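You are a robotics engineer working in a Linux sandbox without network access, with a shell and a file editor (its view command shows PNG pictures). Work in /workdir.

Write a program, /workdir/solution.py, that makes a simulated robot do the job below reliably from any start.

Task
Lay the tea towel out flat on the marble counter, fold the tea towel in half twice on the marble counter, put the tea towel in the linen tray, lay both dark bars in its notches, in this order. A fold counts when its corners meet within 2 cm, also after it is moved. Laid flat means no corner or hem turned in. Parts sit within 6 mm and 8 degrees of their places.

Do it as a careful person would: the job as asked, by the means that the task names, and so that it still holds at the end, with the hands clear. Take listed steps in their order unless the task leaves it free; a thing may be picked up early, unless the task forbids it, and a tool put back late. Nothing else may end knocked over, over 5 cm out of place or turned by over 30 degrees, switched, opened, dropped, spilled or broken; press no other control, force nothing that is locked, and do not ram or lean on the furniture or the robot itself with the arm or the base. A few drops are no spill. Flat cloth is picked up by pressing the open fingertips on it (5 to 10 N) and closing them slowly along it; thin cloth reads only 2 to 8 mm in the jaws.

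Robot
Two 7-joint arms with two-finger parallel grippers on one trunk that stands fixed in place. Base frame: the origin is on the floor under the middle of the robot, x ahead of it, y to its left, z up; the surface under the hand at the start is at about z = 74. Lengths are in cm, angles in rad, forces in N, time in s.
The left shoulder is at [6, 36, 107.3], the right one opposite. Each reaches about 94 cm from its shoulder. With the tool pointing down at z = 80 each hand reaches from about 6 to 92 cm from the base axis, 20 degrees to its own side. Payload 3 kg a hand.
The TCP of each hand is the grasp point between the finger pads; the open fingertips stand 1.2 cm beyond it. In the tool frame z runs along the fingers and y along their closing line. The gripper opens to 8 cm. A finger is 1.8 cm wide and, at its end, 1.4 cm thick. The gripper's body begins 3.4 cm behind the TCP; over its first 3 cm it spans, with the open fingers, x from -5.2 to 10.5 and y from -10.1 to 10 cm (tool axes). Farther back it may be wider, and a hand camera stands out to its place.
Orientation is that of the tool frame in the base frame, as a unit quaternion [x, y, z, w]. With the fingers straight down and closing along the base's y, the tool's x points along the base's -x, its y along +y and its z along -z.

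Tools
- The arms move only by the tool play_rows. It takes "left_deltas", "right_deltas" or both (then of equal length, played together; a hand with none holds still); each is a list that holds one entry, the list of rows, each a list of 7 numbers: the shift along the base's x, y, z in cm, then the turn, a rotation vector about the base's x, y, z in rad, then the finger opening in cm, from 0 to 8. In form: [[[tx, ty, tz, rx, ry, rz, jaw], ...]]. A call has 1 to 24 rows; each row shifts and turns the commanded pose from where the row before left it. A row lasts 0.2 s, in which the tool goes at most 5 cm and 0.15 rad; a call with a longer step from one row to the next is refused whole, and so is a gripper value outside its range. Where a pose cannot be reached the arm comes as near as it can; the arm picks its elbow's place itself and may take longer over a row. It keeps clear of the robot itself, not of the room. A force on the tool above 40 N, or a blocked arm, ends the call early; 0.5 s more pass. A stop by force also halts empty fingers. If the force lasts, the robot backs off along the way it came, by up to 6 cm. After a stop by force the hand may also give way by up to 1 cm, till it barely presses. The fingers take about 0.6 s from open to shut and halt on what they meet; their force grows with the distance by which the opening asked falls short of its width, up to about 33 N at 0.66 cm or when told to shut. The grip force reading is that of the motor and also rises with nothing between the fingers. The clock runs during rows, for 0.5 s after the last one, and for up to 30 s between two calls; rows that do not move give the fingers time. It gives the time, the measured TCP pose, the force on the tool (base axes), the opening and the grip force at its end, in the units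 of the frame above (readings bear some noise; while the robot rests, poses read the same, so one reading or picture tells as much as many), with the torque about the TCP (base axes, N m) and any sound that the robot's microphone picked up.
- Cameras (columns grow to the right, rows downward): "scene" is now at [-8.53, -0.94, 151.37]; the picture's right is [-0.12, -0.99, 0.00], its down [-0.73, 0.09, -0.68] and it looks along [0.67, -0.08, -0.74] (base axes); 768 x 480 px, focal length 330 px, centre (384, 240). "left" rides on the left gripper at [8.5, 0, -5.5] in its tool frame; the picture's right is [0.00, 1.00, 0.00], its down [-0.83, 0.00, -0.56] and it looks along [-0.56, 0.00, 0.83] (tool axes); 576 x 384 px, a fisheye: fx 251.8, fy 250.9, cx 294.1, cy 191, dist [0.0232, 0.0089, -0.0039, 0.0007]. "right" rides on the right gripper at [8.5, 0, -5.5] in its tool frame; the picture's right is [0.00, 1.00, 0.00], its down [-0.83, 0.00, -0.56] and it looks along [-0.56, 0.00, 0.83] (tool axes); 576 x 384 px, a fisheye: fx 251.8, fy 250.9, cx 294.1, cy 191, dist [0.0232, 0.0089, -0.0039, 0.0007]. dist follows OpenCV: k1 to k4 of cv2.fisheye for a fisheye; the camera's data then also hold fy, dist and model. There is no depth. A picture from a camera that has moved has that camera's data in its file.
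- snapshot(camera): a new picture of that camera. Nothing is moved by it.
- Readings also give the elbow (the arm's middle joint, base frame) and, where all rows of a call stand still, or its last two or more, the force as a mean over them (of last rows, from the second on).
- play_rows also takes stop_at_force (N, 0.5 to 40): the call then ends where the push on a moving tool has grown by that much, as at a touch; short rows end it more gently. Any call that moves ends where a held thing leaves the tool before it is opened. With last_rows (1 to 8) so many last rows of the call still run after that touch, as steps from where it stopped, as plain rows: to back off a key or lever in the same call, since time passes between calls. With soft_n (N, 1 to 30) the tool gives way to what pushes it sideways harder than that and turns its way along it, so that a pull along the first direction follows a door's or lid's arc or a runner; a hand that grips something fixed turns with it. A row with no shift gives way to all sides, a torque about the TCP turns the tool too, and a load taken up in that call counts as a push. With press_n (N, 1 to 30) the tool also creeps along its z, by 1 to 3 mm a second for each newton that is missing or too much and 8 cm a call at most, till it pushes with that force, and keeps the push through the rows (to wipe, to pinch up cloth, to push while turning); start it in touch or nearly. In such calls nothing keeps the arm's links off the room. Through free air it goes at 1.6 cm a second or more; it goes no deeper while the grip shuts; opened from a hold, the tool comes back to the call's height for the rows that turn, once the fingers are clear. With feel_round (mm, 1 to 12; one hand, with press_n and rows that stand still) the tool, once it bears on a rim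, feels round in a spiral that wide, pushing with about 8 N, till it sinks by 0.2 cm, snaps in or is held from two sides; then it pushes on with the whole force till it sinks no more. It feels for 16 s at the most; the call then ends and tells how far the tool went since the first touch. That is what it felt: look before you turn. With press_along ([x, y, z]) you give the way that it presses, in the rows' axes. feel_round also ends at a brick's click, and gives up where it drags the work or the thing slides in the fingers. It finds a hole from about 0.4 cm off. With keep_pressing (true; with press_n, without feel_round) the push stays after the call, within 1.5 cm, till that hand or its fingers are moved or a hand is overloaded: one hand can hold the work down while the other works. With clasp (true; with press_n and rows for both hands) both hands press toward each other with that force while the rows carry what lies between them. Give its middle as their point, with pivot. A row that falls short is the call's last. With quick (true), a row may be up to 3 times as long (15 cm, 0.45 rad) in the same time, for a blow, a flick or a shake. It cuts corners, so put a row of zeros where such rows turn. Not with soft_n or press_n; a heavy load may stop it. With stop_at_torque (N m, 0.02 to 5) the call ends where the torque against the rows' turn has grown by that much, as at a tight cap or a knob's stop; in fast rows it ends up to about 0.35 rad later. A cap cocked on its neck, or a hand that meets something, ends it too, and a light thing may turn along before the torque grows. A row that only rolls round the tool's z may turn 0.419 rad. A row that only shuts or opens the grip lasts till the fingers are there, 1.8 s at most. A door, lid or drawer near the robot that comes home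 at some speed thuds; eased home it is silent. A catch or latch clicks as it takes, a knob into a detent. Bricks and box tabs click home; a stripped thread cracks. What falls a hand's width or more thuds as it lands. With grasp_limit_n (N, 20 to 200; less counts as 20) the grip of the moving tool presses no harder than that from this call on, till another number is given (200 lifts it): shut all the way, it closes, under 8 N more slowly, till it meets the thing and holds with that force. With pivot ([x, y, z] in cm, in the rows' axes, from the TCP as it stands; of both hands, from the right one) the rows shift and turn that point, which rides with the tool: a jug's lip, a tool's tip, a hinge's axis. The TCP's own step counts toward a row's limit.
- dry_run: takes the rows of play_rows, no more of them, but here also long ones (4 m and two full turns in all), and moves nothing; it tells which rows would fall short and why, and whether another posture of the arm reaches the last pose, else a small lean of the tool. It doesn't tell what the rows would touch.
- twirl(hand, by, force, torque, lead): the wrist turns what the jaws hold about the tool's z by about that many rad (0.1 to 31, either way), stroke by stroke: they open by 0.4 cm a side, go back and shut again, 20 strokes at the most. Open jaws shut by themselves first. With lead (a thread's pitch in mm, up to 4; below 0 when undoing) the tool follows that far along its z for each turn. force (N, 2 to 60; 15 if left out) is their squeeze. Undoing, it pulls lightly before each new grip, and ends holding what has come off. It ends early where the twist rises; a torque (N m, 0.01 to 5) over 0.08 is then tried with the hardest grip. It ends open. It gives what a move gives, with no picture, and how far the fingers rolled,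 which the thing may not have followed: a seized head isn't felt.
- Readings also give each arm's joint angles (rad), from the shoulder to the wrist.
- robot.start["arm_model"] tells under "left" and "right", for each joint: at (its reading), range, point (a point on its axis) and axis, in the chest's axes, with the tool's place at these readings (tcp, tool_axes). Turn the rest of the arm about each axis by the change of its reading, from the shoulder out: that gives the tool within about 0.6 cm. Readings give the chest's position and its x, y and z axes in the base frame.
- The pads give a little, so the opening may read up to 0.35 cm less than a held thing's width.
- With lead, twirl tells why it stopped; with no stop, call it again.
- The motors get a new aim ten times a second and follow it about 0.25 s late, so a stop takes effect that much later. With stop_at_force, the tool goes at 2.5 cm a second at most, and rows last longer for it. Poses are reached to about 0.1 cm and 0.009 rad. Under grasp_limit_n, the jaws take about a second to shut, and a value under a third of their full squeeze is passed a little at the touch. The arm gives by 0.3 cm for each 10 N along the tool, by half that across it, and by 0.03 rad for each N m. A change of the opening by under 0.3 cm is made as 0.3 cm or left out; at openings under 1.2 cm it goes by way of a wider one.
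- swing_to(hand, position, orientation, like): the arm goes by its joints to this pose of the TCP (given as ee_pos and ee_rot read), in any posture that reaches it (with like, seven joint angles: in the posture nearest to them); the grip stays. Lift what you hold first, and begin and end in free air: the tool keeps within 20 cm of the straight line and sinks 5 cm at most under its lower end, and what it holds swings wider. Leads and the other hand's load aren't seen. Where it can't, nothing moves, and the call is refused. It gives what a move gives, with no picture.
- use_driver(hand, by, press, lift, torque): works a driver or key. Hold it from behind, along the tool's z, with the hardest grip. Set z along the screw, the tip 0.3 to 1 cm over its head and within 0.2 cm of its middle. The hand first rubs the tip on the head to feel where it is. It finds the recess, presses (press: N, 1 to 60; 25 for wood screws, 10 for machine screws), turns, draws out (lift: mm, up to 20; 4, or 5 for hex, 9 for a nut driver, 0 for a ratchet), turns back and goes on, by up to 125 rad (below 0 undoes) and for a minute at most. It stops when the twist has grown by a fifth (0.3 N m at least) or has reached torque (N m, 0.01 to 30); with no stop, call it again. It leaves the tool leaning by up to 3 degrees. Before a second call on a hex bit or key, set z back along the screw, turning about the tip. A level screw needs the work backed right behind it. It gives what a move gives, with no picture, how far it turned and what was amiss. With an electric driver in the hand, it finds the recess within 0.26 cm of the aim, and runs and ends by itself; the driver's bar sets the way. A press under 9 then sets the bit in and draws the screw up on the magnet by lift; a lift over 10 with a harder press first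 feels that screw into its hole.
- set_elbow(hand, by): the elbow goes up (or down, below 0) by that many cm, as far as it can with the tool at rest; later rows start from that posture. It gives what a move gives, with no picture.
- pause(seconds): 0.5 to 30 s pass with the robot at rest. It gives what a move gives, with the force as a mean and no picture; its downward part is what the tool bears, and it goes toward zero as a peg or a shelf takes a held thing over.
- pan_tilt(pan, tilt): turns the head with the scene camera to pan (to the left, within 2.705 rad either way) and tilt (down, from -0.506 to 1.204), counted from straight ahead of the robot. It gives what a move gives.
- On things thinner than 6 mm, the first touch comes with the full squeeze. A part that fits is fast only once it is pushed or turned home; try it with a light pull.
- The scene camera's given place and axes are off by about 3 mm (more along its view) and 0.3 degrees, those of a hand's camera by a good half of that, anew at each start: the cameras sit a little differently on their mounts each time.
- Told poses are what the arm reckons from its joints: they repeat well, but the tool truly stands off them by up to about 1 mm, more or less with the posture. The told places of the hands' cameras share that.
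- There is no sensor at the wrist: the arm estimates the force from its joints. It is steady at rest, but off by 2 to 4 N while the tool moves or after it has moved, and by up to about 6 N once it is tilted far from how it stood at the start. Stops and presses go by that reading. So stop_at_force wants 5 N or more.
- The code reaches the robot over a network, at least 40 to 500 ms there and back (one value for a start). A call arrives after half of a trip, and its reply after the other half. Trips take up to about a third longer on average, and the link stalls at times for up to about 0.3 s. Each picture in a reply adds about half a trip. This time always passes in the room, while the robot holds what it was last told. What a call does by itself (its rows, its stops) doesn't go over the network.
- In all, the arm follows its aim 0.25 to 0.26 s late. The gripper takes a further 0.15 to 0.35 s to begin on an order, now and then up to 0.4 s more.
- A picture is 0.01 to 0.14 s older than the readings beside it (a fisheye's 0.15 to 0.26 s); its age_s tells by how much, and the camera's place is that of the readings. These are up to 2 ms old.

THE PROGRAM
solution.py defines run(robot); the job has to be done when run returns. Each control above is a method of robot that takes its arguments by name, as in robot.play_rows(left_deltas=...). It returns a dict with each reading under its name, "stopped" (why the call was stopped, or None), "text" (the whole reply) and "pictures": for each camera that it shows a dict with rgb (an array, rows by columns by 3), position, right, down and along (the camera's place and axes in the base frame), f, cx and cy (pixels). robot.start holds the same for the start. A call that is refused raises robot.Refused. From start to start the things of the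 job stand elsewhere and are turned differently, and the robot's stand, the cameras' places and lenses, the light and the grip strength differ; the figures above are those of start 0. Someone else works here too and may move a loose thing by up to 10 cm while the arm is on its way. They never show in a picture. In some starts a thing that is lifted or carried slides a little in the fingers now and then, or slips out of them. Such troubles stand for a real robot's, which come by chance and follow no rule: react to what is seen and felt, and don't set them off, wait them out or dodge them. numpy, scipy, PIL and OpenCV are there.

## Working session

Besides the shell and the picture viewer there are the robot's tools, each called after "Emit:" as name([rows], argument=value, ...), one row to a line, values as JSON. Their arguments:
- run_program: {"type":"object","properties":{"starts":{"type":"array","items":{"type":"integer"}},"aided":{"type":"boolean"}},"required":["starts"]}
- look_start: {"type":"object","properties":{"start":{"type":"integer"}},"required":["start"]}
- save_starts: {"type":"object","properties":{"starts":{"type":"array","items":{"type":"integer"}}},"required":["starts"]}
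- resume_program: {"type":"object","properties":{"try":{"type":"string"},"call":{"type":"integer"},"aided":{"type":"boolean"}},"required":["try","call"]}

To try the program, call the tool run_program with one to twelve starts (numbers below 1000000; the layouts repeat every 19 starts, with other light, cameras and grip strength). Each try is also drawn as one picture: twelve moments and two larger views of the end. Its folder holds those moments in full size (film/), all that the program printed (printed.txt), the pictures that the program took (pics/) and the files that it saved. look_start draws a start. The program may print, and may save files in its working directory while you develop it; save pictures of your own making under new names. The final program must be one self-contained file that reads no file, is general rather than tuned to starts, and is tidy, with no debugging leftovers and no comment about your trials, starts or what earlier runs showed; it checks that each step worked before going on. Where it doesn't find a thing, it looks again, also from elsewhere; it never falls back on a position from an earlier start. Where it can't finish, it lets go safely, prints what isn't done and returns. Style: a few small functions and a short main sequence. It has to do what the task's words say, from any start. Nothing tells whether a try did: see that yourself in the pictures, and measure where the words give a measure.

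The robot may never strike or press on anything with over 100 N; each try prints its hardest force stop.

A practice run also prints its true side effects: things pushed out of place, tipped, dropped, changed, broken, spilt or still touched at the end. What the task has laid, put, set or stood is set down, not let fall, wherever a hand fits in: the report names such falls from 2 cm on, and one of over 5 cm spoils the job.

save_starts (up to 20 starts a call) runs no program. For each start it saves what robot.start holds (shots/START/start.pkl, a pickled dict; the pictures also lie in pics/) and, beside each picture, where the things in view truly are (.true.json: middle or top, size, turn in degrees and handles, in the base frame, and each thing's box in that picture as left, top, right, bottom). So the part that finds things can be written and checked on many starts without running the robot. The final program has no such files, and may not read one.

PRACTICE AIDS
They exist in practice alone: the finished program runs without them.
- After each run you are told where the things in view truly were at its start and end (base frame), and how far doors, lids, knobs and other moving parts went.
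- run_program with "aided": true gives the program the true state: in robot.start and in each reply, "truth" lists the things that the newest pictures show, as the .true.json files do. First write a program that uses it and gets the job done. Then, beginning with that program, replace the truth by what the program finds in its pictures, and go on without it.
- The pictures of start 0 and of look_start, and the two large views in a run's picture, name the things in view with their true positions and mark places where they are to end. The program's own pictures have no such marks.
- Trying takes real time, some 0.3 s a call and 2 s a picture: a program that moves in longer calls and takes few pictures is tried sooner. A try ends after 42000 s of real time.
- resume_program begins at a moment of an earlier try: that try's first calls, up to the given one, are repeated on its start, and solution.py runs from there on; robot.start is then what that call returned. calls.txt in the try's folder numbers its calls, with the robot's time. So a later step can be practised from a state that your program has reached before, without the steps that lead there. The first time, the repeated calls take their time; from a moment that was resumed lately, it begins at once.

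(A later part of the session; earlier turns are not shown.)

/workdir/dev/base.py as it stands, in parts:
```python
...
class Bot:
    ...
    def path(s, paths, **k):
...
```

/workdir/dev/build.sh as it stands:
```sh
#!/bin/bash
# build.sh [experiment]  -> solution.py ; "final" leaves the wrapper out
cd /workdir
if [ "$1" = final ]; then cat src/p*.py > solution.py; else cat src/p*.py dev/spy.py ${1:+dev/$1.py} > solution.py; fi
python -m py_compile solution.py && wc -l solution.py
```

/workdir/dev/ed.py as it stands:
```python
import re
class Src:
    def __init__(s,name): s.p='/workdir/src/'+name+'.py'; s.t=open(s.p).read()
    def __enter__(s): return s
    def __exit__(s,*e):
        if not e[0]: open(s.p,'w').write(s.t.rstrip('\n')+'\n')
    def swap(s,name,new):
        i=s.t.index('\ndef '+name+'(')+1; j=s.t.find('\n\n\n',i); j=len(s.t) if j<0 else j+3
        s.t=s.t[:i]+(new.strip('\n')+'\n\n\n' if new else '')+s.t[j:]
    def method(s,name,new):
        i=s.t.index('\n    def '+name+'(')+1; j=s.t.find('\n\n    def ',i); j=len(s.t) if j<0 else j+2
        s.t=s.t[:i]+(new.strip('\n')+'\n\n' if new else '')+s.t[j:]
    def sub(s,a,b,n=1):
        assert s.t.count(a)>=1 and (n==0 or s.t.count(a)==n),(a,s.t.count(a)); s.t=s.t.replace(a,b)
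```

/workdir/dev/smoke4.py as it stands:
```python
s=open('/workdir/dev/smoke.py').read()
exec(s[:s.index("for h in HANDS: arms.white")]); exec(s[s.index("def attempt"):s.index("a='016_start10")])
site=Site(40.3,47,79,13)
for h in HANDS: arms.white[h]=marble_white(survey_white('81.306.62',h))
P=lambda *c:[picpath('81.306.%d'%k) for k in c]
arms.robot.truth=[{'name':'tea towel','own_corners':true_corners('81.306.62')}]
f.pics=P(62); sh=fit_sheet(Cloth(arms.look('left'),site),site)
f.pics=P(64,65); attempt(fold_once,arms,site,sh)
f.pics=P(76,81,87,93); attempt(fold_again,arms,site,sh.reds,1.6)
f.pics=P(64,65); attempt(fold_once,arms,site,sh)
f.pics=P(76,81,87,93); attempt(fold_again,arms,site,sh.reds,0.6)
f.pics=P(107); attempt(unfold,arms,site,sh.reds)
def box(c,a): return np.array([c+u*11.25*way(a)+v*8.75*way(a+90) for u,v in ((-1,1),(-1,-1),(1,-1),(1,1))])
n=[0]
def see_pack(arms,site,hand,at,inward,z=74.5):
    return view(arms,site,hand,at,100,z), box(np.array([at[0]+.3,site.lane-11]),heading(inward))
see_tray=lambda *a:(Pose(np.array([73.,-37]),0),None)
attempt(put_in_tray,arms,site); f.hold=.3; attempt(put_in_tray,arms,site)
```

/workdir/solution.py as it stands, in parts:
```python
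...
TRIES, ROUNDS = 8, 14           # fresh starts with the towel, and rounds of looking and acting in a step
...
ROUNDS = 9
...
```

```bash
cd /workdir && cp -r src old/src_089 && python - <<'E'
import sys
sys.path.insert(0,'dev')
from ed import Src
with Src('p0_head') as s:
    s.sub("SKEW = (1.9, 0.4) ","SKEW = (1.9, 0.0) ")
    s.sub("TRIES, ROUNDS = 8, 14 ","TRIES, ROUNDS = 8, 28 ")
with Src('p6_bars') as s:
    s.sub("range(2 * ROUNDS)","range(ROUNDS)")
with Src('p5_fold') as s:
    s.sub("1.58 + 0.06 * done","1.75 + 0.05 * done")
E
grep -n "ROUNDS\|SKEW" src/*.py; dev/build.sh && timeout 500 python dev/smoke4.py 2>&1 | tail -5; dev/build.sh final; python -m pyflakes solution.py 2>&1 | head
```

```text
src/p0_head.py:24:SKEW = (1.9, 0.0)               # of the spread towel, with which its layers come out even, for either face up
src/p0_head.py:33:TRIES, ROUNDS = 8, 28           # fresh starts with the towel, and rounds of looking and acting in a step
src/p1_see.py:320:    return SKEW[sheet.reds[0] == sheet.reds[1]] - skew(sheet)
src/p4_towel.py:316:    for done in arms.attempts(ROUNDS):
src/p6_bars.py:89:    for done in range(ROUNDS):
1490 solution.py
fold_once ok None
fold_again ok False
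unfold ok None
put_in_tray ok None
put_in_tray Trouble the grip misses the corners
1390 solution.py
python3.13: No module named pyflakes
```

Emit:
run_program(starts=[540,541,542,543,544,545,546,547,548,549,550,551], aided=false)

```text
start 540: the program ran to its end; ended at 392 s after 169 calls; force stops 0; side effects: none; picture: runs/090_start540/film.png
truly, at the start (base frame, cm): tea towel middle [64.1, 29.7, 76.4], its own corners [[49.0, 34.8, 74.1], [59.4, 24.3, 74.2], [76.2, 32.4, 74.1], [62.6, 24.4, 78.0]], 20% lying open; marble counter top [70.0, -4.0, 74.0], turned 90.0 degrees; linen tray top [68.5, -42.0, 74.8], turned -90.0 degrees; dark bar middle [44.0, -40.4, 74.8], turned -94.0 degrees; dark bar middle [50.0, -38.5, 74.8], turned -91.0 degrees; mailer leaflet middle [83.2, 5.2, 88.7], turned -91.0 degrees; linen tray middle [68.5, -42.0, 76.3], turned -90.0 degrees; pusher block middle [69.0, 52.5, 75.8], turned -90.0 degrees; thick washer middle [61.5, 53.5, 74.4], turned -90.0 degrees
truly, at the end (base frame, cm): tea towel middle [68.1, -43.0, 75.1], its own corners [[57.3, -33.9, 75.7], [57.8, -33.8, 75.5], [57.9, -33.6, 74.9], [58.9, -33.5, 75.9]], 26% lying open; marble counter top [70.0, -4.0, 74.0], turned 90.0 degrees; linen tray top [68.5, -42.0, 74.8], turned -90.0 degrees; dark bar middle [74.5, -42.0, 78.0], turned -90.0 degrees; dark bar middle [62.5, -42.1, 78.0], turned -90.0 degrees; linen tray middle [68.5, -42.0, 76.3], turned -90.0 degrees; hopper lid middle [75.5, -63.3, 74.7], turned -90.0 degrees; copper hopper middle [65.5, -67.8, 76.3], turned -90.0 degrees; wing nut middle [50.0, 52.5, 75.2], turned -120.0 degrees; grounds drawer middle [51.4, -67.8, 76.3], turned -90.0 degrees; thick washer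 middle [61.5, 53.5, 74.4], turned -90.0 degrees; ring burr middle [74.5, -73.3, 75.1], turned -20.0 degrees; wing nut middle [54.5, 59.5, 75.2], turned -70.0 degrees; pusher block middle [69.0, 52.5, 75.8], turned -90.0 degrees; thick washer middle [62.5, 60.0, 74.4], turned -90.0 degrees; follower disc middle [73.0, 60.0, 75.8], turned -90.0 degrees
truly, parts that move: blue mailer left inner wall turns from 90 (shut) to 0 (open) degrees: -0 at the start, -0 to -0 on the way, -0 at the end; blue mailer left outer wall turns from 90 (shut) to 0 (open) degrees: -0 at the start, -0 to -0 on the way, -0 at the end; blue mailer left front ear turns from 90 (shut) to 0 (open) degrees: -0 at the start, -0 to -0 on the way, -0 at the end; blue mailer front wall turns from 90 (shut) to 0 (open) degrees: 0 at the start, 0 to 0 on the way, 0 at the end
The towel lies folded in the tray, under both bars.

start 541: the program ran to its end; ended at 401 s after 210 calls; force stops 0; side effects: none; picture: runs/090_start541/film.png
truly, at the start (base frame, cm): tea towel middle [51.8, 35.2, 76.2], its own corners [[35.4, 32.4, 74.1], [49.0, 28.6, 74.1], [62.5, 42.7, 74.1], [57.3, 38.6, 77.5]], 21% lying open; marble counter top [64.9, 1.0, 74.0], turned 90.0 degrees; linen tray top [63.5, -37.0, 74.8], turned -90.0 degrees; dark bar middle [39.1, -29.6, 74.8], turned -92.0 degrees; dark bar middle [45.3, -44.2, 74.8], turned -96.0 degrees; mailer leaflet middle [77.1, 3.1, 88.7], turned -77.0 degrees; linen tray middle [63.5, -37.0, 76.3], turned -90.0 degrees; pusher block middle [64.0, 57.5, 75.8], turned -90.0 degrees; thick washer middle [56.5, 58.5, 74.4], turned -90.0 degrees; grounds drawer middle [46.4, -62.8, 76.3], turned -90.0 degrees; wing nut middle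 [45.0, 57.5, 75.2], turned -120.0 degrees
truly, at the end (base frame, cm): tea towel middle [63.0, -37.8, 75.1], its own corners [[52.4, -28.6, 75.6], [52.7, -28.6, 75.5], [52.7, -28.6, 74.9], [53.4, -28.5, 76.1]], 26% lying open; marble counter top [64.9, 1.0, 74.0], turned 90.0 degrees; linen tray top [63.5, -37.0, 74.8], turned -90.0 degrees; dark bar middle [17.5, 12.1, 5.4], turned -74.0 degrees; dark bar middle [69.6, -37.0, 78.0], turned -90.0 degrees; wing nut middle [45.0, 57.5, 75.2], turned -120.0 degrees; linen tray middle [63.5, -37.0, 76.3], turned -90.0 degrees; thick washer middle [56.5, 58.5, 74.4], turned -90.0 degrees; wing nut middle [49.5, 64.5, 75.2], turned -70.0 degrees; pusher block middle [64.0, 57.5, 75.8], turned -90.0 degrees; thick washer middle [57.5, 65.0, 74.4], turned -90.0 degrees; follower disc middle [68.0, 65.0, 75.8], turned -90.0 degrees; copper hopper middle [60.5, -62.8, 76.3], turned -90.0 degrees; hopper lid middle [70.5, -58.3, 74.7], turned -90.0 degrees; grounds drawer middle [46.4, -62.8, 76.3], turned -90.0 degrees
truly, parts that move: blue mailer front wall turns from 90 (shut) to 0 (open) degrees: 0 at the start, 0 to 0 on the way, 0 at the end; blue mailer right front ear turns from 90 (shut) to 0 (open) degrees: -0 at the start, -0 to -0 on the way, -0 at the end; blue mailer right outer wall turns from 90 (shut) to 0 (open) degrees: -0 at the start, -0 to -0 on the way, -0 at the end; blue mailer right wall top turns from 90 (shut) to 0 (open) degrees: -0 at the start, -0 to -0 on the way, -0 at the end; blue mailer right inner wall turns from 90 (shut) to 0 (open) degrees: -0 at the start, -0 to -0 on the way, -0 at the end
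Laying a bar again: the bar does not find the notches
Looking at the bars again: a bar does not show
Looking at the bars again: a bar does not show
Looking at the bars again: a bar does not show
Looking at the bars again: a bar does not show
Looking at the bars again: a bar does not show
Looking at the bars again: a bar does not show
Looking at the bars again: a bar does not show
Looking at the bars again: a bar does not show
Looking at the bars again: a bar does not show
Looking at the bars again: a bar does not show
Looking at the bars again: a bar does not show
Looking at the bars again: a bar does not show
Looking at the bars again: a bar does not show
Looking at the bars again: a bar does not show
Looking at the bars again: a bar does not show
Looking at the bars again: a bar does not show
Looking at the bars again: a bar does not show
Looking at the bars again: a bar does not show
Looking at the bars again: a bar does not show
Looking at the bars again: a bar does not show
Looking at the bars again: a bar does not show
Looking at the bars again: a bar does not show
Looking at the bars again: a bar does not show
Looking at the bars again: a bar does not show
Looking at the bars again: a bar does not show
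Looking at the bars again: a bar does not show
Not done: the bars are not both in their notches

start 542: the program ran to its end; ended at 332 s after 175 calls; force stops 0; side effects: none; picture: runs/090_start542/film.png
truly, at the start (base frame, cm): tea towel middle [63.6, 40.9, 75.9], its own corners [[47.8, 39.8, 74.1], [59.6, 34.5, 74.1], [73.6, 47.7, 74.1], [64.0, 47.9, 74.3]], 23% lying open; marble counter top [74.9, 1.0, 74.0], turned 90.0 degrees; linen tray top [73.5, -37.0, 74.8], turned -90.0 degrees; dark bar middle [47.9, -31.1, 74.8], turned -93.0 degrees; dark bar middle [55.3, -25.5, 74.8], turned 82.0 degrees; mailer leaflet middle [92.6, 14.0, 88.7], turned -85.0 degrees; linen tray middle [73.5, -37.0, 76.3], turned -90.0 degrees
truly, at the end (base frame, cm): tea towel middle [74.1, -37.9, 75.3], its own corners [[62.5, -29.9, 75.6], [63.1, -29.5, 75.0], [63.2, -29.7, 74.9], [63.6, -29.6, 75.9]], 26% lying open; marble counter top [74.9, 1.0, 74.0], turned 90.0 degrees; linen tray top [73.6, -37.0, 74.8], turned -90.0 degrees; dark bar middle [79.7, -37.1, 78.0], turned -90.0 degrees; dark bar middle [67.7, -37.2, 78.0], turned 90.0 degrees; linen tray middle [73.6, -37.0, 76.3], turned -90.0 degrees; hopper lid middle [80.5, -58.3, 74.7], turned -90.0 degrees; copper hopper middle [70.5, -62.8, 76.3], turned -90.0 degrees; wing nut middle [55.0, 57.5, 75.2], turned -120.0 degrees; grounds drawer middle [56.4, -62.8, 76.3], turned -90.0 degrees; thick washer middle [66.5, 58.5, 74.4], turned -90.0 degrees; ring burr middle [79.5, -68.3, 75.1], turned -20.0 degrees; wing nut middle [59.5, 64.5, 75.2], turned -70.0 degrees; pusher block middle [74.0, 57.5, 75.8], turned -90.0 degrees; thick washer middle [67.5, 65.0, 74.4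], turned -90.0 degrees; follower disc middle [78.0, 65.0, 75.8], turned -90.0 degrees
truly, parts that move: blue mailer front wall turns from 90 (shut) to 0 (open) degrees: 0 at the start, 0 to 0 on the way, 0 at the end; blue mailer right front ear turns from 90 (shut) to 0 (open) degrees: -0 at the start, -0 to -0 on the way, -0 at the end; blue mailer right outer wall turns from 90 (shut) to 0 (open) degrees: -0 at the start, -0 to -0 on the way, -0 at the end; blue mailer right inner wall turns from 90 (shut) to 0 (open) degrees: -0 at the start, -0 to -0 on the way, -0 at the end
The towel lies folded in the tray, under both bars.

start 543: the program ran to its end; ended at 369 s after 166 calls; force stops 0; side effects: none; picture: runs/090_start543/film.png
truly, at the start (base frame, cm): tea towel middle [64.5, 23.9, 76.0], its own corners [[48.5, 22.6, 74.1], [63.2, 17.3, 74.1], [74.0, 31.6, 74.1], [65.2, 24.5, 80.3]], 22% lying open; marble counter top [70.0, -14.0, 74.0], turned 90.0 degrees; linen tray top [68.5, -52.0, 74.8], turned -90.0 degrees; dark bar middle [44.5, -38.0, 74.8], turned 82.0 degrees; dark bar middle [49.6, -50.7, 74.8], turned -90.0 degrees
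truly, at the end (base frame, cm): tea towel middle [67.8, -53.1, 75.2], its own corners [[56.7, -44.1, 75.5], [57.4, -44.8, 75.4], [57.0, -44.6, 74.9], [58.0, -43.8, 76.1]], 26% lying open; marble counter top [70.0, -14.0, 74.0], turned 90.0 degrees; linen tray top [68.0, -51.9, 74.8], turned -90.0 degrees; dark bar middle [73.9, -52.1, 78.0], turned 90.0 degrees; dark bar middle [61.9, -52.0, 78.0], turned -90.0 degrees; linen tray middle [68.0, -51.9, 76.3], turned -90.0 degrees; hopper lid middle [75.5, -73.3, 74.7], turned -90.0 degrees; copper hopper middle [65.5, -77.8, 76.3], turned -90.0 degrees; wing nut middle [50.0, 42.5, 75.2], turned -120.0 degrees; grounds drawer middle [51.4, -77.8, 76.3], turned -90.0 degrees; thick washer middle [61.5, 43.5, 74.4], turned -90.0 degrees; wing nut middle [54.5, 49.5, 75.2], turned -70.0 degrees; pusher block middle [69.0, 42.5, 75.8], turned -90.0 degrees; thick washer middle [62.5, 50.0, 74.4], turned -90.0 degrees; ring burr middle [74.5, -83.3, 75.1], turned -20.0 degrees; mailer leaflet middle [93.7, -24.3, 88.7], turned -90.0 degrees
truly, parts that move: blue mailer left front ear turns from 90 (shut) to 0 (open) degrees: -0 at the start, -0 to -0 on the way, -0 at the end; blue mailer front wall turns from 90 (shut) to 0 (open) degrees: 0 at the start, 0 to 0 on the way, 0 at the end; blue mailer right front ear turns from 90 (shut) to 0 (open) degrees: -0 at the start, -0 to -0 on the way, -0 at the end; blue mailer right outer wall turns from 90 (shut) to 0 (open) degrees: -0 at the start, -0 to -0 on the way, -0 at the end; blue mailer right inner wall turns from 90 (shut) to 0 (open) degrees: -0 at the start, -0 to -0 on the way, -0 at the end
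Laying a bar again: stopped in row 3 (right hand): the held thing left the tool
The towel lies folded in the tray, under both bars.

start 544: the program ran to its end; ended at 369 s after 176 calls; force stops 0; side effects: none; picture: runs/090_start544/film.png
truly, at the start (base frame, cm): tea towel middle [59.9, 36.0, 76.1], its own corners [[44.1, 34.7, 74.1], [58.9, 29.5, 74.1], [69.5, 43.6, 74.1], [64.8, 41.6, 75.9]], 23% lying open; marble counter top [69.9, 1.0, 74.0], turned 90.0 degrees; linen tray top [68.5, -37.0, 74.8], turned -90.0 degrees; dark bar middle [44.8, -37.4, 74.8], turned -93.0 degrees; dark bar middle [51.1, -37.2, 74.8], turned -95.0 degrees; linen tray middle [68.5, -37.0, 76.3], turned -90.0 degrees; mailer leaflet middle [89.1, 0.5, 88.7], turned -80.0 degrees; grounds drawer middle [51.4, -62.8, 76.3], turned -90.0 degrees
truly, at the end (base frame, cm): tea towel middle [69.4, -38.0, 75.5], its own corners [[58.2, -29.6, 75.7], [58.4, -29.6, 75.5], [58.4, -29.2, 74.9], [59.6, -29.3, 76.3]], 24% lying open; marble counter top [69.9, 1.0, 74.0], turned 90.0 degrees; linen tray top [68.8, -37.0, 74.8], turned -90.0 degrees; dark bar middle [74.9, -36.9, 78.0], turned -90.0 degrees; dark bar middle [62.7, -37.0, 78.0], turned -90.0 degrees; linen tray middle [68.8, -37.0, 76.3], turned -90.0 degrees; hopper lid middle [75.5, -58.3, 74.7], turned -90.0 degrees; copper hopper middle [65.5, -62.8, 76.3], turned -90.0 degrees; wing nut middle [50.0, 57.5, 75.2], turned -120.0 degrees; grounds drawer middle [51.4, -62.8, 76.3], turned -90.0 degrees; thick washer middle [61.5, 58.5, 74.4], turned -90.0 degrees; ring burr middle [74.5, -68.3, 75.1], turned -20.0 degrees; wing nut middle [54.5, 64.5, 75.2], turned -70.0 degrees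; pusher block middle [69.0, 57.5, 75.8], turned -90.0 degrees; thick washer middle [62.5, 65.0, 74.4], turned -90.0 degrees; follower disc middle [73.0, 65.0, 75.8], turned -90.0 degrees
truly, parts that move: blue mailer front wall turns from 90 (shut) to 0 (open) degrees: 0 at the start, 0 to 0 on the way, 0 at the end; blue mailer right front ear turns from 90 (shut) to 0 (open) degrees: -0 at the start, -0 to -0 on the way, -0 at the end
The towel lies folded in the tray, under both bars.

start 545: the program ran to its end; ended at 411 s after 185 calls; force stops 0; side effects: none; picture: runs/090_start545/film.png
truly, at the start (base frame, cm): tea towel middle [67.9, 36.0, 76.0], its own corners [[52.7, 33.6, 74.1], [67.1, 29.3, 74.1], [78.0, 43.3, 74.1], [72.1, 41.9, 76.0]], 21% lying open; marble counter top [79.9, 1.0, 74.0], turned 90.0 degrees; linen tray top [78.5, -37.0, 74.8], turned -90.0 degrees; dark bar middle [55.4, -30.2, 74.8], turned -90.0 degrees; dark bar middle [60.0, -37.9, 74.8], turned -91.0 degrees; linen tray middle [78.5, -37.0, 76.3], turned -90.0 degrees
truly, at the end (base frame, cm): tea towel middle [78.1, -37.9, 75.1], its own corners [[67.2, -29.1, 75.4], [67.4, -29.2, 75.0], [67.5, -29.0, 74.9], [68.0, -29.2, 76.0]], 26% lying open; marble counter top [79.9, 1.0, 74.0], turned 90.0 degrees; linen tray top [78.6, -37.0, 74.8], turned -90.0 degrees; dark bar middle [84.7, -37.0, 78.0], turned -90.0 degrees; dark bar middle [72.7, -37.2, 78.0], turned -90.0 degrees; linen tray middle [78.6, -37.0, 76.3], turned -90.0 degrees; hopper lid middle [85.5, -58.3, 74.7], turned -90.0 degrees; copper hopper middle [75.5, -62.8, 76.3], turned -90.0 degrees; wing nut middle [60.0, 57.5, 75.2], turned -120.0 degrees; grounds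 drawer middle [61.4, -62.8, 76.3], turned -90.0 degrees; thick washer middle [71.5, 58.5, 74.4], turned -90.0 degrees; ring burr middle [84.5, -68.3, 75.1], turned -20.0 degrees; wing nut middle [64.5, 64.5, 75.2], turned -70.0 degrees; pusher block middle [79.0, 57.5, 75.8], turned -90.0 degrees; thick washer middle [72.5, 65.0, 74.4], turned -90.0 degrees; follower disc middle [83.0, 65.0, 75.8], turned -90.0 degrees
truly, parts that move: blue mailer left front ear turns from 90 (shut) to 0 (open) degrees: -0 at the start, -0 to -0 on the way, -0 at the end; blue mailer front wall turns from 90 (shut) to 0 (open) degrees: 0 at the start, 0 to 0 on the way, 0 at the end
Laying a bar again: stopped in row 7 (right hand): the held thing left the tool
The towel lies folded in the tray, under both bars.

start 546: the program ran to its end; ended at 305 s after 162 calls; force stops 0; side effects: none; picture: runs/090_start546/film.png
truly, at the start (base frame, cm): tea towel middle [61.7, 39.9, 75.9], its own corners [[45.5, 37.3, 74.1], [60.0, 33.6, 74.1], [71.1, 49.2, 74.1], [65.2, 47.1, 75.0]], 23% lying open; marble counter top [74.9, 6.0, 74.0], turned 90.0 degrees; linen tray top [73.5, -32.0, 74.8], turned -90.0 degrees; dark bar middle [50.5, -26.5, 74.8], turned -93.0 degrees; dark bar middle [54.5, -30.7, 74.8], turned -90.0 degrees; linen tray middle [73.5, -32.0, 76.3], turned -90.0 degrees; mailer leaflet middle [89.5, 16.7, 88.7], turned -84.0 degrees
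truly, at the end (base frame, cm): tea towel middle [73.1, -33.5, 75.1], its own corners [[61.5, -25.2, 75.2], [61.9, -25.5, 75.1], [61.8, -25.3, 74.9], [62.9, -24.7, 75.8]], 26% lying open; marble counter top [74.9, 6.0, 74.0], turned 90.0 degrees; linen tray top [73.2, -32.0, 74.8], turned -90.0 degrees; dark bar middle [79.1, -32.1, 78.0], turned -90.0 degrees; dark bar middle [67.1, -32.2, 78.0], turned -90.0 degrees; linen tray middle [73.2, -32.0, 76.3], turned -90.0 degrees; hopper lid middle [80.5, -53.3, 74.7], turned -90.0 degrees; copper hopper middle [70.5, -57.8, 76.3], turned -90.0 degrees; grounds drawer middle [56.4, -57.8, 76.3], turned -90.0 degrees; wing nut middle [55.0, 62.5, 75.2], turned -120.0 degrees; ring burr middle [79.5, -63.3, 75.1], turned -20.0 degrees; thick washer middle [66.5, 63.5, 74.4], turned -90.0 degrees; wing nut middle [59.5, 69.5, 75.2], turned -70.0 degrees; pusher block middle [74.0, 62.5, 75.8], turned -90.0 degrees; thick washer middle [67.5, 70.0, 74.4], turned -90.0 degrees; follower disc middle [78.0, 70.0, 75.8], turned -90.0 degrees
truly, parts that move: blue mailer left inner wall turns from 90 (shut) to 0 (open) degrees: -0 at the start, -0 to -0 on the way, -0 at the end; blue mailer left wall top turns from 90 (shut) to 0 (open) degrees: -0 at the start, -0 to -0 on the way, -0 at the end; blue mailer left outer wall turns from 90 (shut) to 0 (open) degrees: -0 at the start, -0 to -0 on the way, -0 at the end; blue mailer left front ear turns from 90 (shut) to 0 (open) degrees: -0 at the start, -0 to -0 on the way, -0 at the end; blue mailer front wall turns from 90 (shut) to 0 (open) degrees: 0 at the start, 0 to 0 on the way, 0 at the end
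The towel lies folded in the tray, under both bars.

start 547: the program ran to its end; ended at 385 s after 192 calls; force stops 0; side effects: none; picture: runs/090_start547/film.png
truly, at the start (base frame, cm): tea towel middle [73.4, 42.6, 76.2], its own corners [[57.6, 40.1, 74.1], [70.2, 35.9, 74.1], [83.6, 50.1, 74.1], [77.6, 47.2, 78.1]], 21% lying open; marble counter top [79.9, 6.0, 74.0], turned 90.0 degrees; linen tray top [78.5, -32.0, 74.8], turned -90.0 degrees; dark bar middle [55.4, -19.7, 74.8], turned -96.0 degrees; dark bar middle [61.2, -32.0, 74.8], turned -91.0 degrees; linen tray middle [78.5, -32.0, 76.3], turned -90.0 degrees; mailer leaflet middle [96.9, 2.9, 88.7], turned -102.0 degrees
truly, at the end (base frame, cm): tea towel middle [78.6, -32.4, 75.5], its own corners [[66.6, -24.8, 75.3], [67.4, -24.9, 75.0], [67.5, -24.2, 74.9], [67.7, -24.4, 75.7]], 25% lying open; marble counter top [79.9, 6.0, 74.0], turned 90.0 degrees; linen tray top [78.6, -32.0, 74.8], turned -90.0 degrees; dark bar middle [84.7, -31.9, 78.0], turned -90.0 degrees; dark bar middle [72.6, -32.0, 78.0], turned -90.0 degrees; linen tray middle [78.6, -32.0, 76.3], turned -90.0 degrees; hopper lid middle [85.5, -53.3, 74.7], turned -90.0 degrees; copper hopper middle [75.5, -57.8, 76.3], turned -90.0 degrees; grounds drawer middle [61.4, -57.8, 76.3], turned -90.0 degrees; wing nut middle [60.0, 62.5, 75.2], turned -120.0 degrees; thick washer middle [71.5, 63.5, 74.4], turned -90.0 degrees; ring burr middle [84.5, -63.3, 75.1], turned -20.0 degrees; wing nut middle [64.5, 69.5, 75.2], turned -70.0 degrees; pusher block middle [79.0, 62.5, 75.8], turned -90.0 degrees; thick washer middle [72.5, 70.0, 74.4], turned -90.0 degrees; mailer leaflet middle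 [96.9, 2.9, 88.7], turned -102.0 degrees
truly, parts that move: blue mailer left inner wall turns from 90 (shut) to 0 (open) degrees: -0 at the start, -0 to -0 on the way, -0 at the end; blue mailer left outer wall turns from 90 (shut) to 0 (open) degrees: -0 at the start, -0 to -0 on the way, -0 at the end; blue mailer left front ear turns from 90 (shut) to 0 (open) degrees: -0 at the start, -0 to -0 on the way, -0 at the end; blue mailer front wall turns from 90 (shut) to 0 (open) degrees: 0 at the start, 0 to 0 on the way, 0 at the end; blue mailer right front ear turns from 90 (shut) to 0 (open) degrees: -0 at the start, -0 to -0 on the way, -0 at the end; blue mailer right outer wall turns from 90 (shut) to 0 (open) degrees: -0 at the start, -0 to -0 on the way, -0 at the end
Laying a bar again: stopped in row 3 (right hand): the held thing left the tool
The towel lies folded in the tray, under both bars.

start 548: the program ran to its end; ended at 3028 s after 1249 calls; force stops 0; side effects: none; picture: runs/090_start548/film.png
truly, at the start (base frame, cm): tea towel middle [75.2, 31.8, 76.0], its own corners [[59.0, 34.9, 74.1], [70.8, 25.8, 74.1], [86.5, 35.0, 74.1], [82.3, 37.4, 74.1]], 23% lying open; marble counter top [75.0, -4.0, 74.0], turned 90.0 degrees; linen tray top [73.5, -42.0, 74.8], turned -90.0 degrees; dark bar middle [48.3, -41.6, 74.8], turned -94.0 degrees; dark bar middle [54.2, -33.8, 74.8], turned -98.0 degrees; linen tray middle [73.5, -42.0, 76.3], turned -90.0 degrees; grounds drawer middle [56.4, -67.8, 76.3], turned -90.0 degrees
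truly, at the end (base frame, cm): tea towel middle [62.7, 12.1, 74.3], its own corners [[77.1, 33.3, 74.1], [76.7, -7.0, 75.6], [46.9, -10.3, 74.1], [46.4, 33.8, 74.1]], 90% lying open; marble counter top [75.0, -4.0, 74.0], turned 90.0 degrees; linen tray top [73.5, -42.0, 74.8], turned -90.0 degrees; dark bar middle [48.3, -41.6, 74.8], turned -94.0 degrees; dark bar middle [54.2, -33.8, 74.8], turned -98.0 degrees; wing nut middle [55.0, 52.5, 75.2], turned -120.0 degrees; thick washer middle [66.5, 53.5, 74.4], turned -90.0 degrees; linen tray middle [73.5, -42.0, 76.3], turned -90.0 degrees; wing nut middle [59.5, 59.5, 75.2], turned -70.0 degrees; pusher block middle [74.0, 52.5, 75.8], turned -90.0 degrees; thick washer middle [67.5, 60.0, 74.4], turned -90.0 degrees; follower disc middle [78.0, 60.0, 75.8], turned -90.0 degrees
truly, parts that move: blue mailer left inner wall turns from 90 (shut) to 0 (open) degrees: -0 at the start, -0 to -0 on the way, -0 at the end; blue mailer left front ear turns from 90 (shut) to 0 (open) degrees: -0 at the start, -0 to -0 on the way, -0 at the end; blue mailer left outer wall turns from 90 (shut) to 0 (open) degrees: -0 at the start, -0 to -0 on the way, -0 at the end; blue mailer front wall turns from 90 (shut) to 0 (open) degrees: -0 at the start, -0 to -0 on the way, -0 at the end; blue mailer right front ear turns from 90 (shut) to 0 (open) degrees: -0 at the start, -0 to -0 on the way, -0 at the end; blue mailer right outer wall turns from 90 (shut) to 0 (open) degrees: -0 at the start, -0 to -0 on the way, -0 at the end; blue mailer right inner wall turns from 90 (shut) to 0 (open) degrees: -0 at the start, -0 to -0 on the way, -0 at the end
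Opening the towel again: its corners do not meet
Starting over with the towel: stopped in row 3 (left hand): the held thing left the tool
Spreading the towel again: stopped in row 3 (right hand): the held thing left the tool
Spreading the towel again: stopped in row 3 (right hand): the held thing left the tool
Spreading the towel again: stopped in row 3 (right hand): the held thing left the tool
Spreading the towel again: the towel does not show
Starting over with the towel: the towel is not laid flat
Starting over with the towel: the towel is not laid flat
Not done: the towel is not folded and in the tray, and no bar is laid

start 549: the program ran to its end; ended at 424 s after 206 calls; force stops 0; side effects: none; picture: runs/090_start549/film.png
truly, at the start (base frame, cm): tea towel middle [60.0, 28.2, 76.1], its own corners [[44.4, 31.5, 74.1], [56.0, 22.7, 74.1], [70.5, 32.5, 74.1], [65.5, 33.4, 78.6]], 22% lying open; marble counter top [70.0, -4.0, 74.0], turned 90.0 degrees; linen tray top [68.5, -42.0, 74.8], turned -90.0 degrees; dark bar middle [45.0, -40.8, 74.8], turned -95.0 degrees; dark bar middle [50.9, -41.0, 74.8], turned 92.0 degrees; linen tray middle [68.5, -42.0, 76.3], turned -90.0 degrees; mailer leaflet middle [86.6, 6.6, 88.7], turned -77.0 degrees; grounds drawer middle [51.4, -67.8, 76.3], turned -90.0 degrees; copper hopper middle [65.5, -67.8, 76.3], turned -90.0 degrees
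truly, at the end (base frame, cm): tea towel middle [66.8, -43.4, 75.2], its own corners [[55.9, -34.5, 75.6], [56.4, -34.2, 75.1], [56.3, -34.1, 74.9], [57.1, -34.1, 76.0]], 26% lying open; marble counter top [70.0, -4.0, 74.0], turned 90.0 degrees; linen tray top [67.6, -41.9, 74.8], turned -91.0 degrees; dark bar middle [73.6, -42.0, 78.0], turned -91.0 degrees; dark bar middle [61.6, -41.9, 78.0], turned 89.0 degrees; linen tray middle [67.6, -41.9, 76.3], turned -91.0 degrees; hopper lid middle [75.5, -63.3, 74.7], turned -90.0 degrees; copper hopper middle [65.5, -67.8, 76.3], turned -90.0 degrees; grounds drawer middle [51.4, -67.8, 76.3], turned -90.0 degrees; wing nut middle [50.0, 52.5, 75.2], turned -120.0 degrees; thick washer middle [61.5, 53.5, 74.4], turned -90.0 degrees; ring burr middle [74.5, -73.3, 75.1], turned -20.0 degrees; wing nut middle [54.5, 59.5, 75.2], turned -70.0 degrees; pusher block middle [69.0, 52.5, 75.8], turned -90.0 degrees; thick washer middle [62.5, 60.0, 74.4], turned -90.0 degrees; follower disc middle [73.0, 60.0, 75.8], turned -90.0 degrees
truly, parts that move: blue mailer left inner wall turns from 90 (shut) to 0 (open) degrees: -0 at the start, -0 to -0 on the way, -0 at the end; blue mailer left outer wall turns from 90 (shut) to 0 (open) degrees: -0 at the start, -0 to -0 on the way, -0 at the end; blue mailer left front ear turns from 90 (shut) to 0 (open) degrees: -0 at the start, -0 to -0 on the way, -0 at the end; blue mailer front wall turns from 90 (shut) to 0 (open) degrees: 0 at the start, 0 to 0 on the way, 0 at the end
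Laying a bar again: the bar does not find the notches
The towel lies folded in the tray, under both bars.

start 550: the program ran to its end; ended at 459 s after 203 calls; force stops 0; side effects: none; picture: runs/090_start550/film.png
truly, at the start (base frame, cm): tea towel middle [65.3, 27.7, 76.3], its own corners [[49.5, 24.3, 74.1], [63.8, 21.2, 74.1], [73.7, 34.7, 74.1], [64.4, 26.8, 80.0]], 20% lying open; marble counter top [75.0, -4.0, 74.0], turned 90.0 degrees; linen tray top [73.5, -42.0, 74.8], turned -90.0 degrees; dark bar middle [49.6, -42.7, 74.8], turned -96.0 degrees; dark bar middle [55.5, -33.5, 74.8], turned -87.0 degrees; linen tray middle [73.5, -42.0, 76.3], turned -90.0 degrees; wing nut middle [55.0, 52.5, 75.2], turned -120.0 degrees
truly, at the end (base frame, cm): tea towel middle [73.2, -42.9, 75.1], its own corners [[62.0, -34.3, 75.3], [62.6, -34.3, 75.3], [62.5, -34.2, 75.1], [62.7, -34.3, 75.8]], 26% lying open; marble counter top [75.0, -4.0, 74.0], turned 90.0 degrees; linen tray top [73.3, -42.0, 74.8], turned -90.0 degrees; dark bar middle [79.4, -42.2, 78.0], turned -90.0 degrees; dark bar middle [67.3, -41.9, 78.0], turned -90.0 degrees; linen tray middle [73.3, -42.0, 76.3], turned -90.0 degrees; hopper lid middle [80.5, -63.3, 74.7], turned -90.0 degrees; copper hopper middle [70.5, -67.8, 76.3], turned -90.0 degrees; wing nut middle [55.0, 52.5, 75.2], turned -120.0 degrees; grounds drawer middle [56.4, -67.8, 76.3], turned -90.0 degrees; thick washer middle [66.5, 53.5, 74.4], turned -90.0 degrees; wing nut middle [59.5, 59.5, 75.2], turned -70.0 degrees; ring burr middle [79.5, -73.3, 75.1], turned -20.0 degrees; pusher block middle [74.0, 52.5, 75.8], turned -90.0 degrees; thick washer middle [67.5, 60.0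, 74.4], turned -90.0 degrees; follower disc middle [78.0, 60.0, 75.8], turned -90.0 degrees
truly, parts that move: blue mailer front wall turns from 90 (shut) to 0 (open) degrees: 0 at the start, 0 to 0 on the way, 0 at the end; blue mailer right front ear turns from 90 (shut) to 0 (open) degrees: -0 at the start, -0 to -0 on the way, -0 at the end
Laying a bar again: something is in the fingers' way
The towel lies folded in the tray, under both bars.

start 551: the program ran to its end; ended at 730 s after 318 calls; force stops 0; side effects: none; picture: runs/090_start551/film.png
truly, at the start (base frame, cm): tea towel middle [66.6, 24.0, 76.1], its own corners [[51.0, 19.4, 74.1], [65.8, 16.9, 74.1], [74.7, 32.6, 74.1], [68.4, 25.5, 81.4]], 22% lying open; marble counter top [74.9, -9.0, 74.0], turned 90.0 degrees; linen tray top [73.5, -47.0, 74.8], turned -90.0 degrees; dark bar middle [51.4, -42.7, 74.8], turned -93.0 degrees; dark bar middle [56.5, -46.5, 74.8], turned -92.0 degrees; linen tray middle [73.5, -47.0, 76.3], turned -90.0 degrees
truly, at the end (base frame, cm): tea towel middle [73.8, -48.3, 75.2], its own corners [[62.5, -39.8, 75.2], [63.9, -38.8, 75.5], [63.6, -39.0, 75.3], [63.8, -39.6, 76.6]], 26% lying open; marble counter top [74.9, -9.0, 74.0], turned 90.0 degrees; linen tray top [73.6, -47.0, 74.8], turned -90.0 degrees; dark bar middle [79.6, -46.9, 78.0], turned -90.0 degrees; dark bar middle [67.5, -47.2, 78.0], turned -90.0 degrees; linen tray middle [73.6, -47.0, 76.3], turned -90.0 degrees; hopper lid middle [80.5, -68.3, 74.7], turned -90.0 degrees; copper hopper middle [70.5, -72.8, 76.3], turned -90.0 degrees; wing nut middle [55.0, 47.5, 75.2], turned -120.0 degrees; grounds drawer middle [56.4, -72.8, 76.3],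 turned -90.0 degrees; thick washer middle [66.5, 48.5, 74.4], turned -90.0 degrees; ring burr middle [79.5, -78.3, 75.1], turned -20.0 degrees; wing nut middle [59.5, 54.5, 75.2], turned -70.0 degrees; pusher block middle [74.0, 47.5, 75.8], turned -90.0 degrees; thick washer middle [67.5, 55.0, 74.4], turned -90.0 degrees; follower disc middle [78.0, 55.0, 75.8], turned -90.0 degrees
truly, parts that move: blue mailer left inner wall turns from 90 (shut) to 0 (open) degrees: -0 at the start, -0 to -0 on the way, -0 at the end; blue mailer left front ear turns from 90 (shut) to 0 (open) degrees: -0 at the start, -0 to -0 on the way, -0 at the end; blue mailer front wall turns from 90 (shut) to 0 (open) degrees: 0 at the start, 0 to 0 on the way, 0 at the end
Laying a bar again: something is in the fingers' way
The towel lies folded in the tray, under both bars.
```

```bash
cd /workdir && for d in runs/090_*; do mkdir -p keep/$(basename $d); cp -r $d/pics keep/$(basename $d)/; done; ls runs/090_start541; cp solution.py old/solution_090.py; ls dev | head -100; df -h . | tail -1
```

```text
calls.txt
film
film.png
pics
printed.txt
solution.py
S.py
base.py
build.sh
c1.py
c2.py
c3.py
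chir.py
cq.py
crop.py
droop.py
dry.py
e1.py
e10.py
e2.py
e3.py
e4.py
e5.py
e6.py
e7.py
e8.py
e9.py
ears.pkl
ed.py
endv.py
f1.py
f1q.py
f2.py
f2q.py
f3.py
f4.py
f5.py
f6.py
f7.py
f8.py
f9.py
f9q.py
film.py
flats.pkl
flats.py
fq.py
g1.py
g2.py
g3.py
g4.py
gapq.py
gapq2.py
h1.py
h2.py
h3.py
h4.py
hang.py
hangq.py
i1.py
i2.py
i3.py
j.py
jj.py
jq.py
jsite.py
jv.sh
jview.py
k1.py
l9.npy
lapq.py
lapq2.py
last.py
layq.py
lays.py
ll.sh
m1q.py
mate2.py
mateq.py
packv.py
pics.py
pinches.py
pq.py
pstat.py
qq.py
r1.py
rawv.py
sheet.py
sites.py
skq.py
smoke.py
smoke2.py
smoke3.py
smoke4.py
spy.py
stops.py
story.py
stripv.py
swe.py
swq.py
t1.py
t2.py
t3.py
t4.py
t5.py
t_bar.py
t_card.py
/dev/vda        252G   14G   69G  17% /
```

```bash
cd /workdir && sed -n 125,160p runs/090_start541/calls.txt | cut -c1-260; ls runs/090_start541/pics | head -60; ls runs/090_start541/film
```

```text
125 266.1 s play_rows
126 268.0 s play_rows
127 269.1 s play_rows
128 271.2 s play_rows
129 272.7 s play_rows
130 274.2 s play_rows
131 276.3 s play_rows
132 276.5 s snapshot
133 279.2 s play_rows
134 279.4 s snapshot
135 282.8 s play_rows
136 285.1 s play_rows
137 286.6 s play_rows
138 287.9 s play_rows
139 291.2 s play_rows
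140 293.3 s play_rows
141 296.7 s play_rows
142 297.4 s play_rows
143 298.7 s play_rows
144 300.0 s play_rows
145 303.1 s play_rows
146 303.3 s snapshot
147 305.9 s play_rows
148 306.0 s snapshot
149 309.5 s play_rows
150 311.8 s play_rows
151 313.1 s play_rows
152 314.4 s play_rows
153 317.3 s play_rows
154 319.5 s play_rows
155 320.8 s play_rows
156 322.1 s play_rows
157 325.1 s play_rows
158 325.3 s snapshot
159 327.1 s play_rows
160 327.3 s snapshot
000_left.json
000_left.png
000_right.json
000_right.png
000_scene.json
000_scene.png
001_scene.json
001_scene.png
004_left.json
004_left.png
005_right.json
005_right.png
009_left.json
009_left.png
010_right.json
010_right.png
014_left.json
014_left.png
025_left.json
025_left.png
038_right.json
038_right.png
056_right.json
056_right.png
059_right.json
059_right.png
079_left.json
079_left.png
090_left.json
090_left.png
092_left.json
092_left.png
093_right.json
093_right.png
108_right.json
108_right.png
114_right.json
114_right.png
119_left.json
119_left.png
135_left.json
135_left.png
137_right.json
137_right.png
153_right.json
153_right.png
155_right.json
155_right.png
164_right.json
164_right.png
166_right.json
166_right.png
179_right.json
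179_right.png
181_right.json
181_right.png
192_right.json
192_right.png
195_right.json
195_right.png
00_0s.png
01_19s.png
02_41s.png
03_70s.png
04_97s.png
05_116s.png
06_146s.png
07_173s.png
08_218s.png
09_276s.png
10_327s.png
11_401s.png
```

View /workdir/runs/090_start541/film.png

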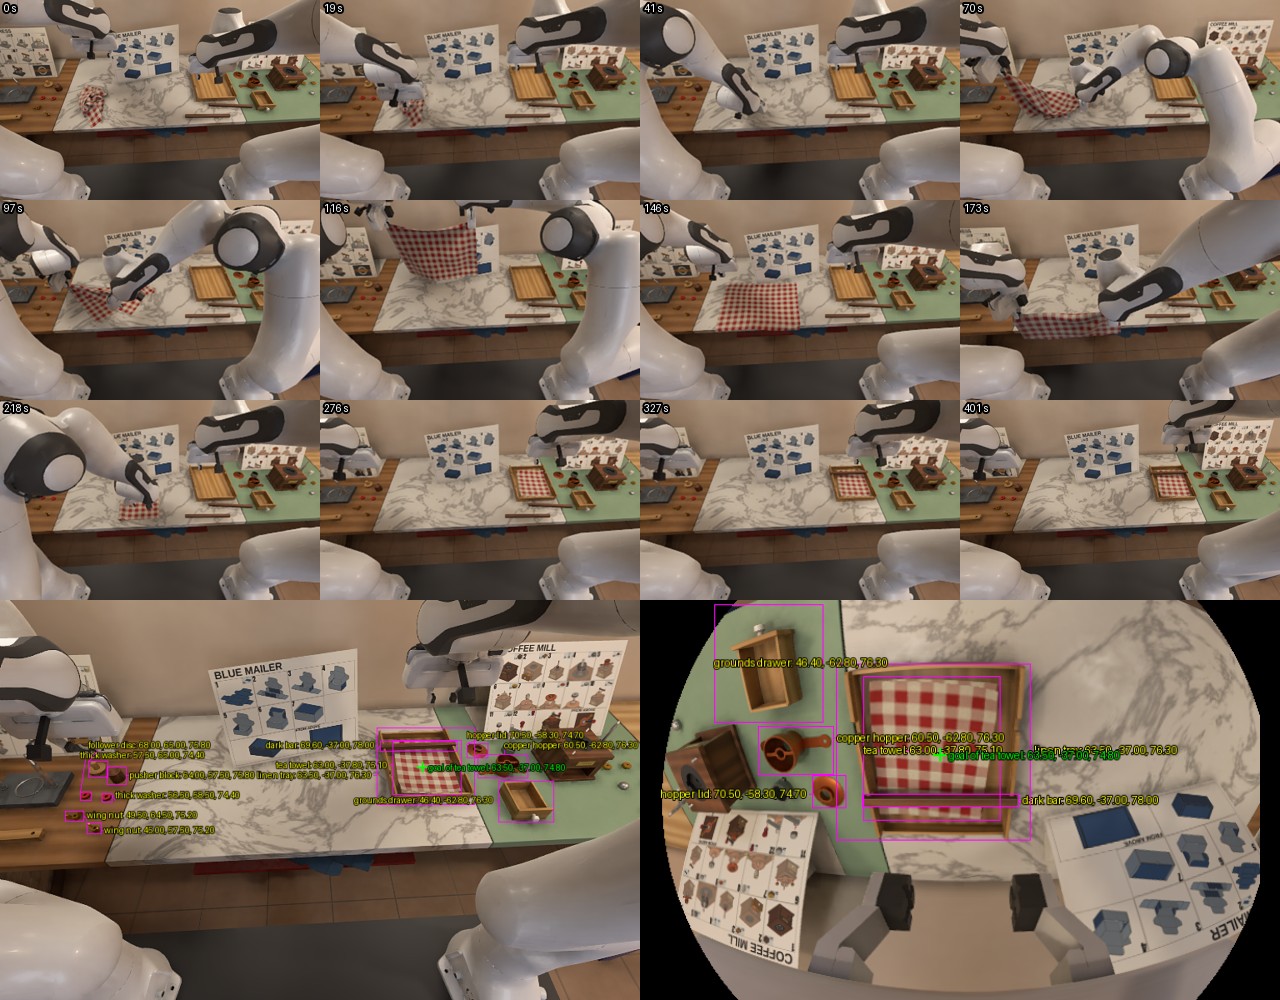

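```bash
cd /workdir && ls runs/090_start541/pics | tail -12; sed -n 160,190p runs/090_start541/calls.txt | cut -c1-200; python - <<'E'
import cv2, numpy as np
names=['153','155','164','166','179','181','192','195']
ims=[cv2.imread(f'runs/090_start541/pics/{n}_right.png') for n in names]
ims=[cv2.putText(i,n,(5,20),0,0.7,(0,255,255),2) for i,n in zip(ims,names)]
ims.append(np.zeros_like(ims[0]))
cv2.imwrite('v/a.png',np.vstack([np.hstack(ims[k:k+3]) for k in (0,3,6)]))
E
```

```text
235_right.json
235_right.png
237_right.json
237_right.png
240_right.json
240_right.png
242_right.json
242_right.png
244_right.json
244_right.png
246_right.json
246_right.png
160 327.3 s snapshot
161 329.1 s play_rows
162 329.3 s snapshot
163 331.4 s play_rows
164 331.6 s snapshot
165 334.0 s play_rows
166 334.2 s snapshot
167 337.1 s play_rows
168 337.3 s snapshot
169 340.0 s play_rows
170 340.2 s snapshot
171 342.9 s play_rows
172 343.1 s snapshot
173 346.4 s play_rows
174 346.6 s snapshot
175 349.6 s play_rows
176 349.8 s snapshot
177 352.5 s play_rows
178 352.7 s snapshot
179 355.5 s play_rows
180 355.7 s snapshot
181 358.3 s play_rows
182 358.5 s snapshot
183 360.6 s play_rows
184 360.8 s snapshot
185 363.5 s play_rows
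186 363.7 s snapshot
187 366.4 s play_rows
188 366.6 s snapshot
189 369.8 s play_rows
190 370.0 s snapshot
```

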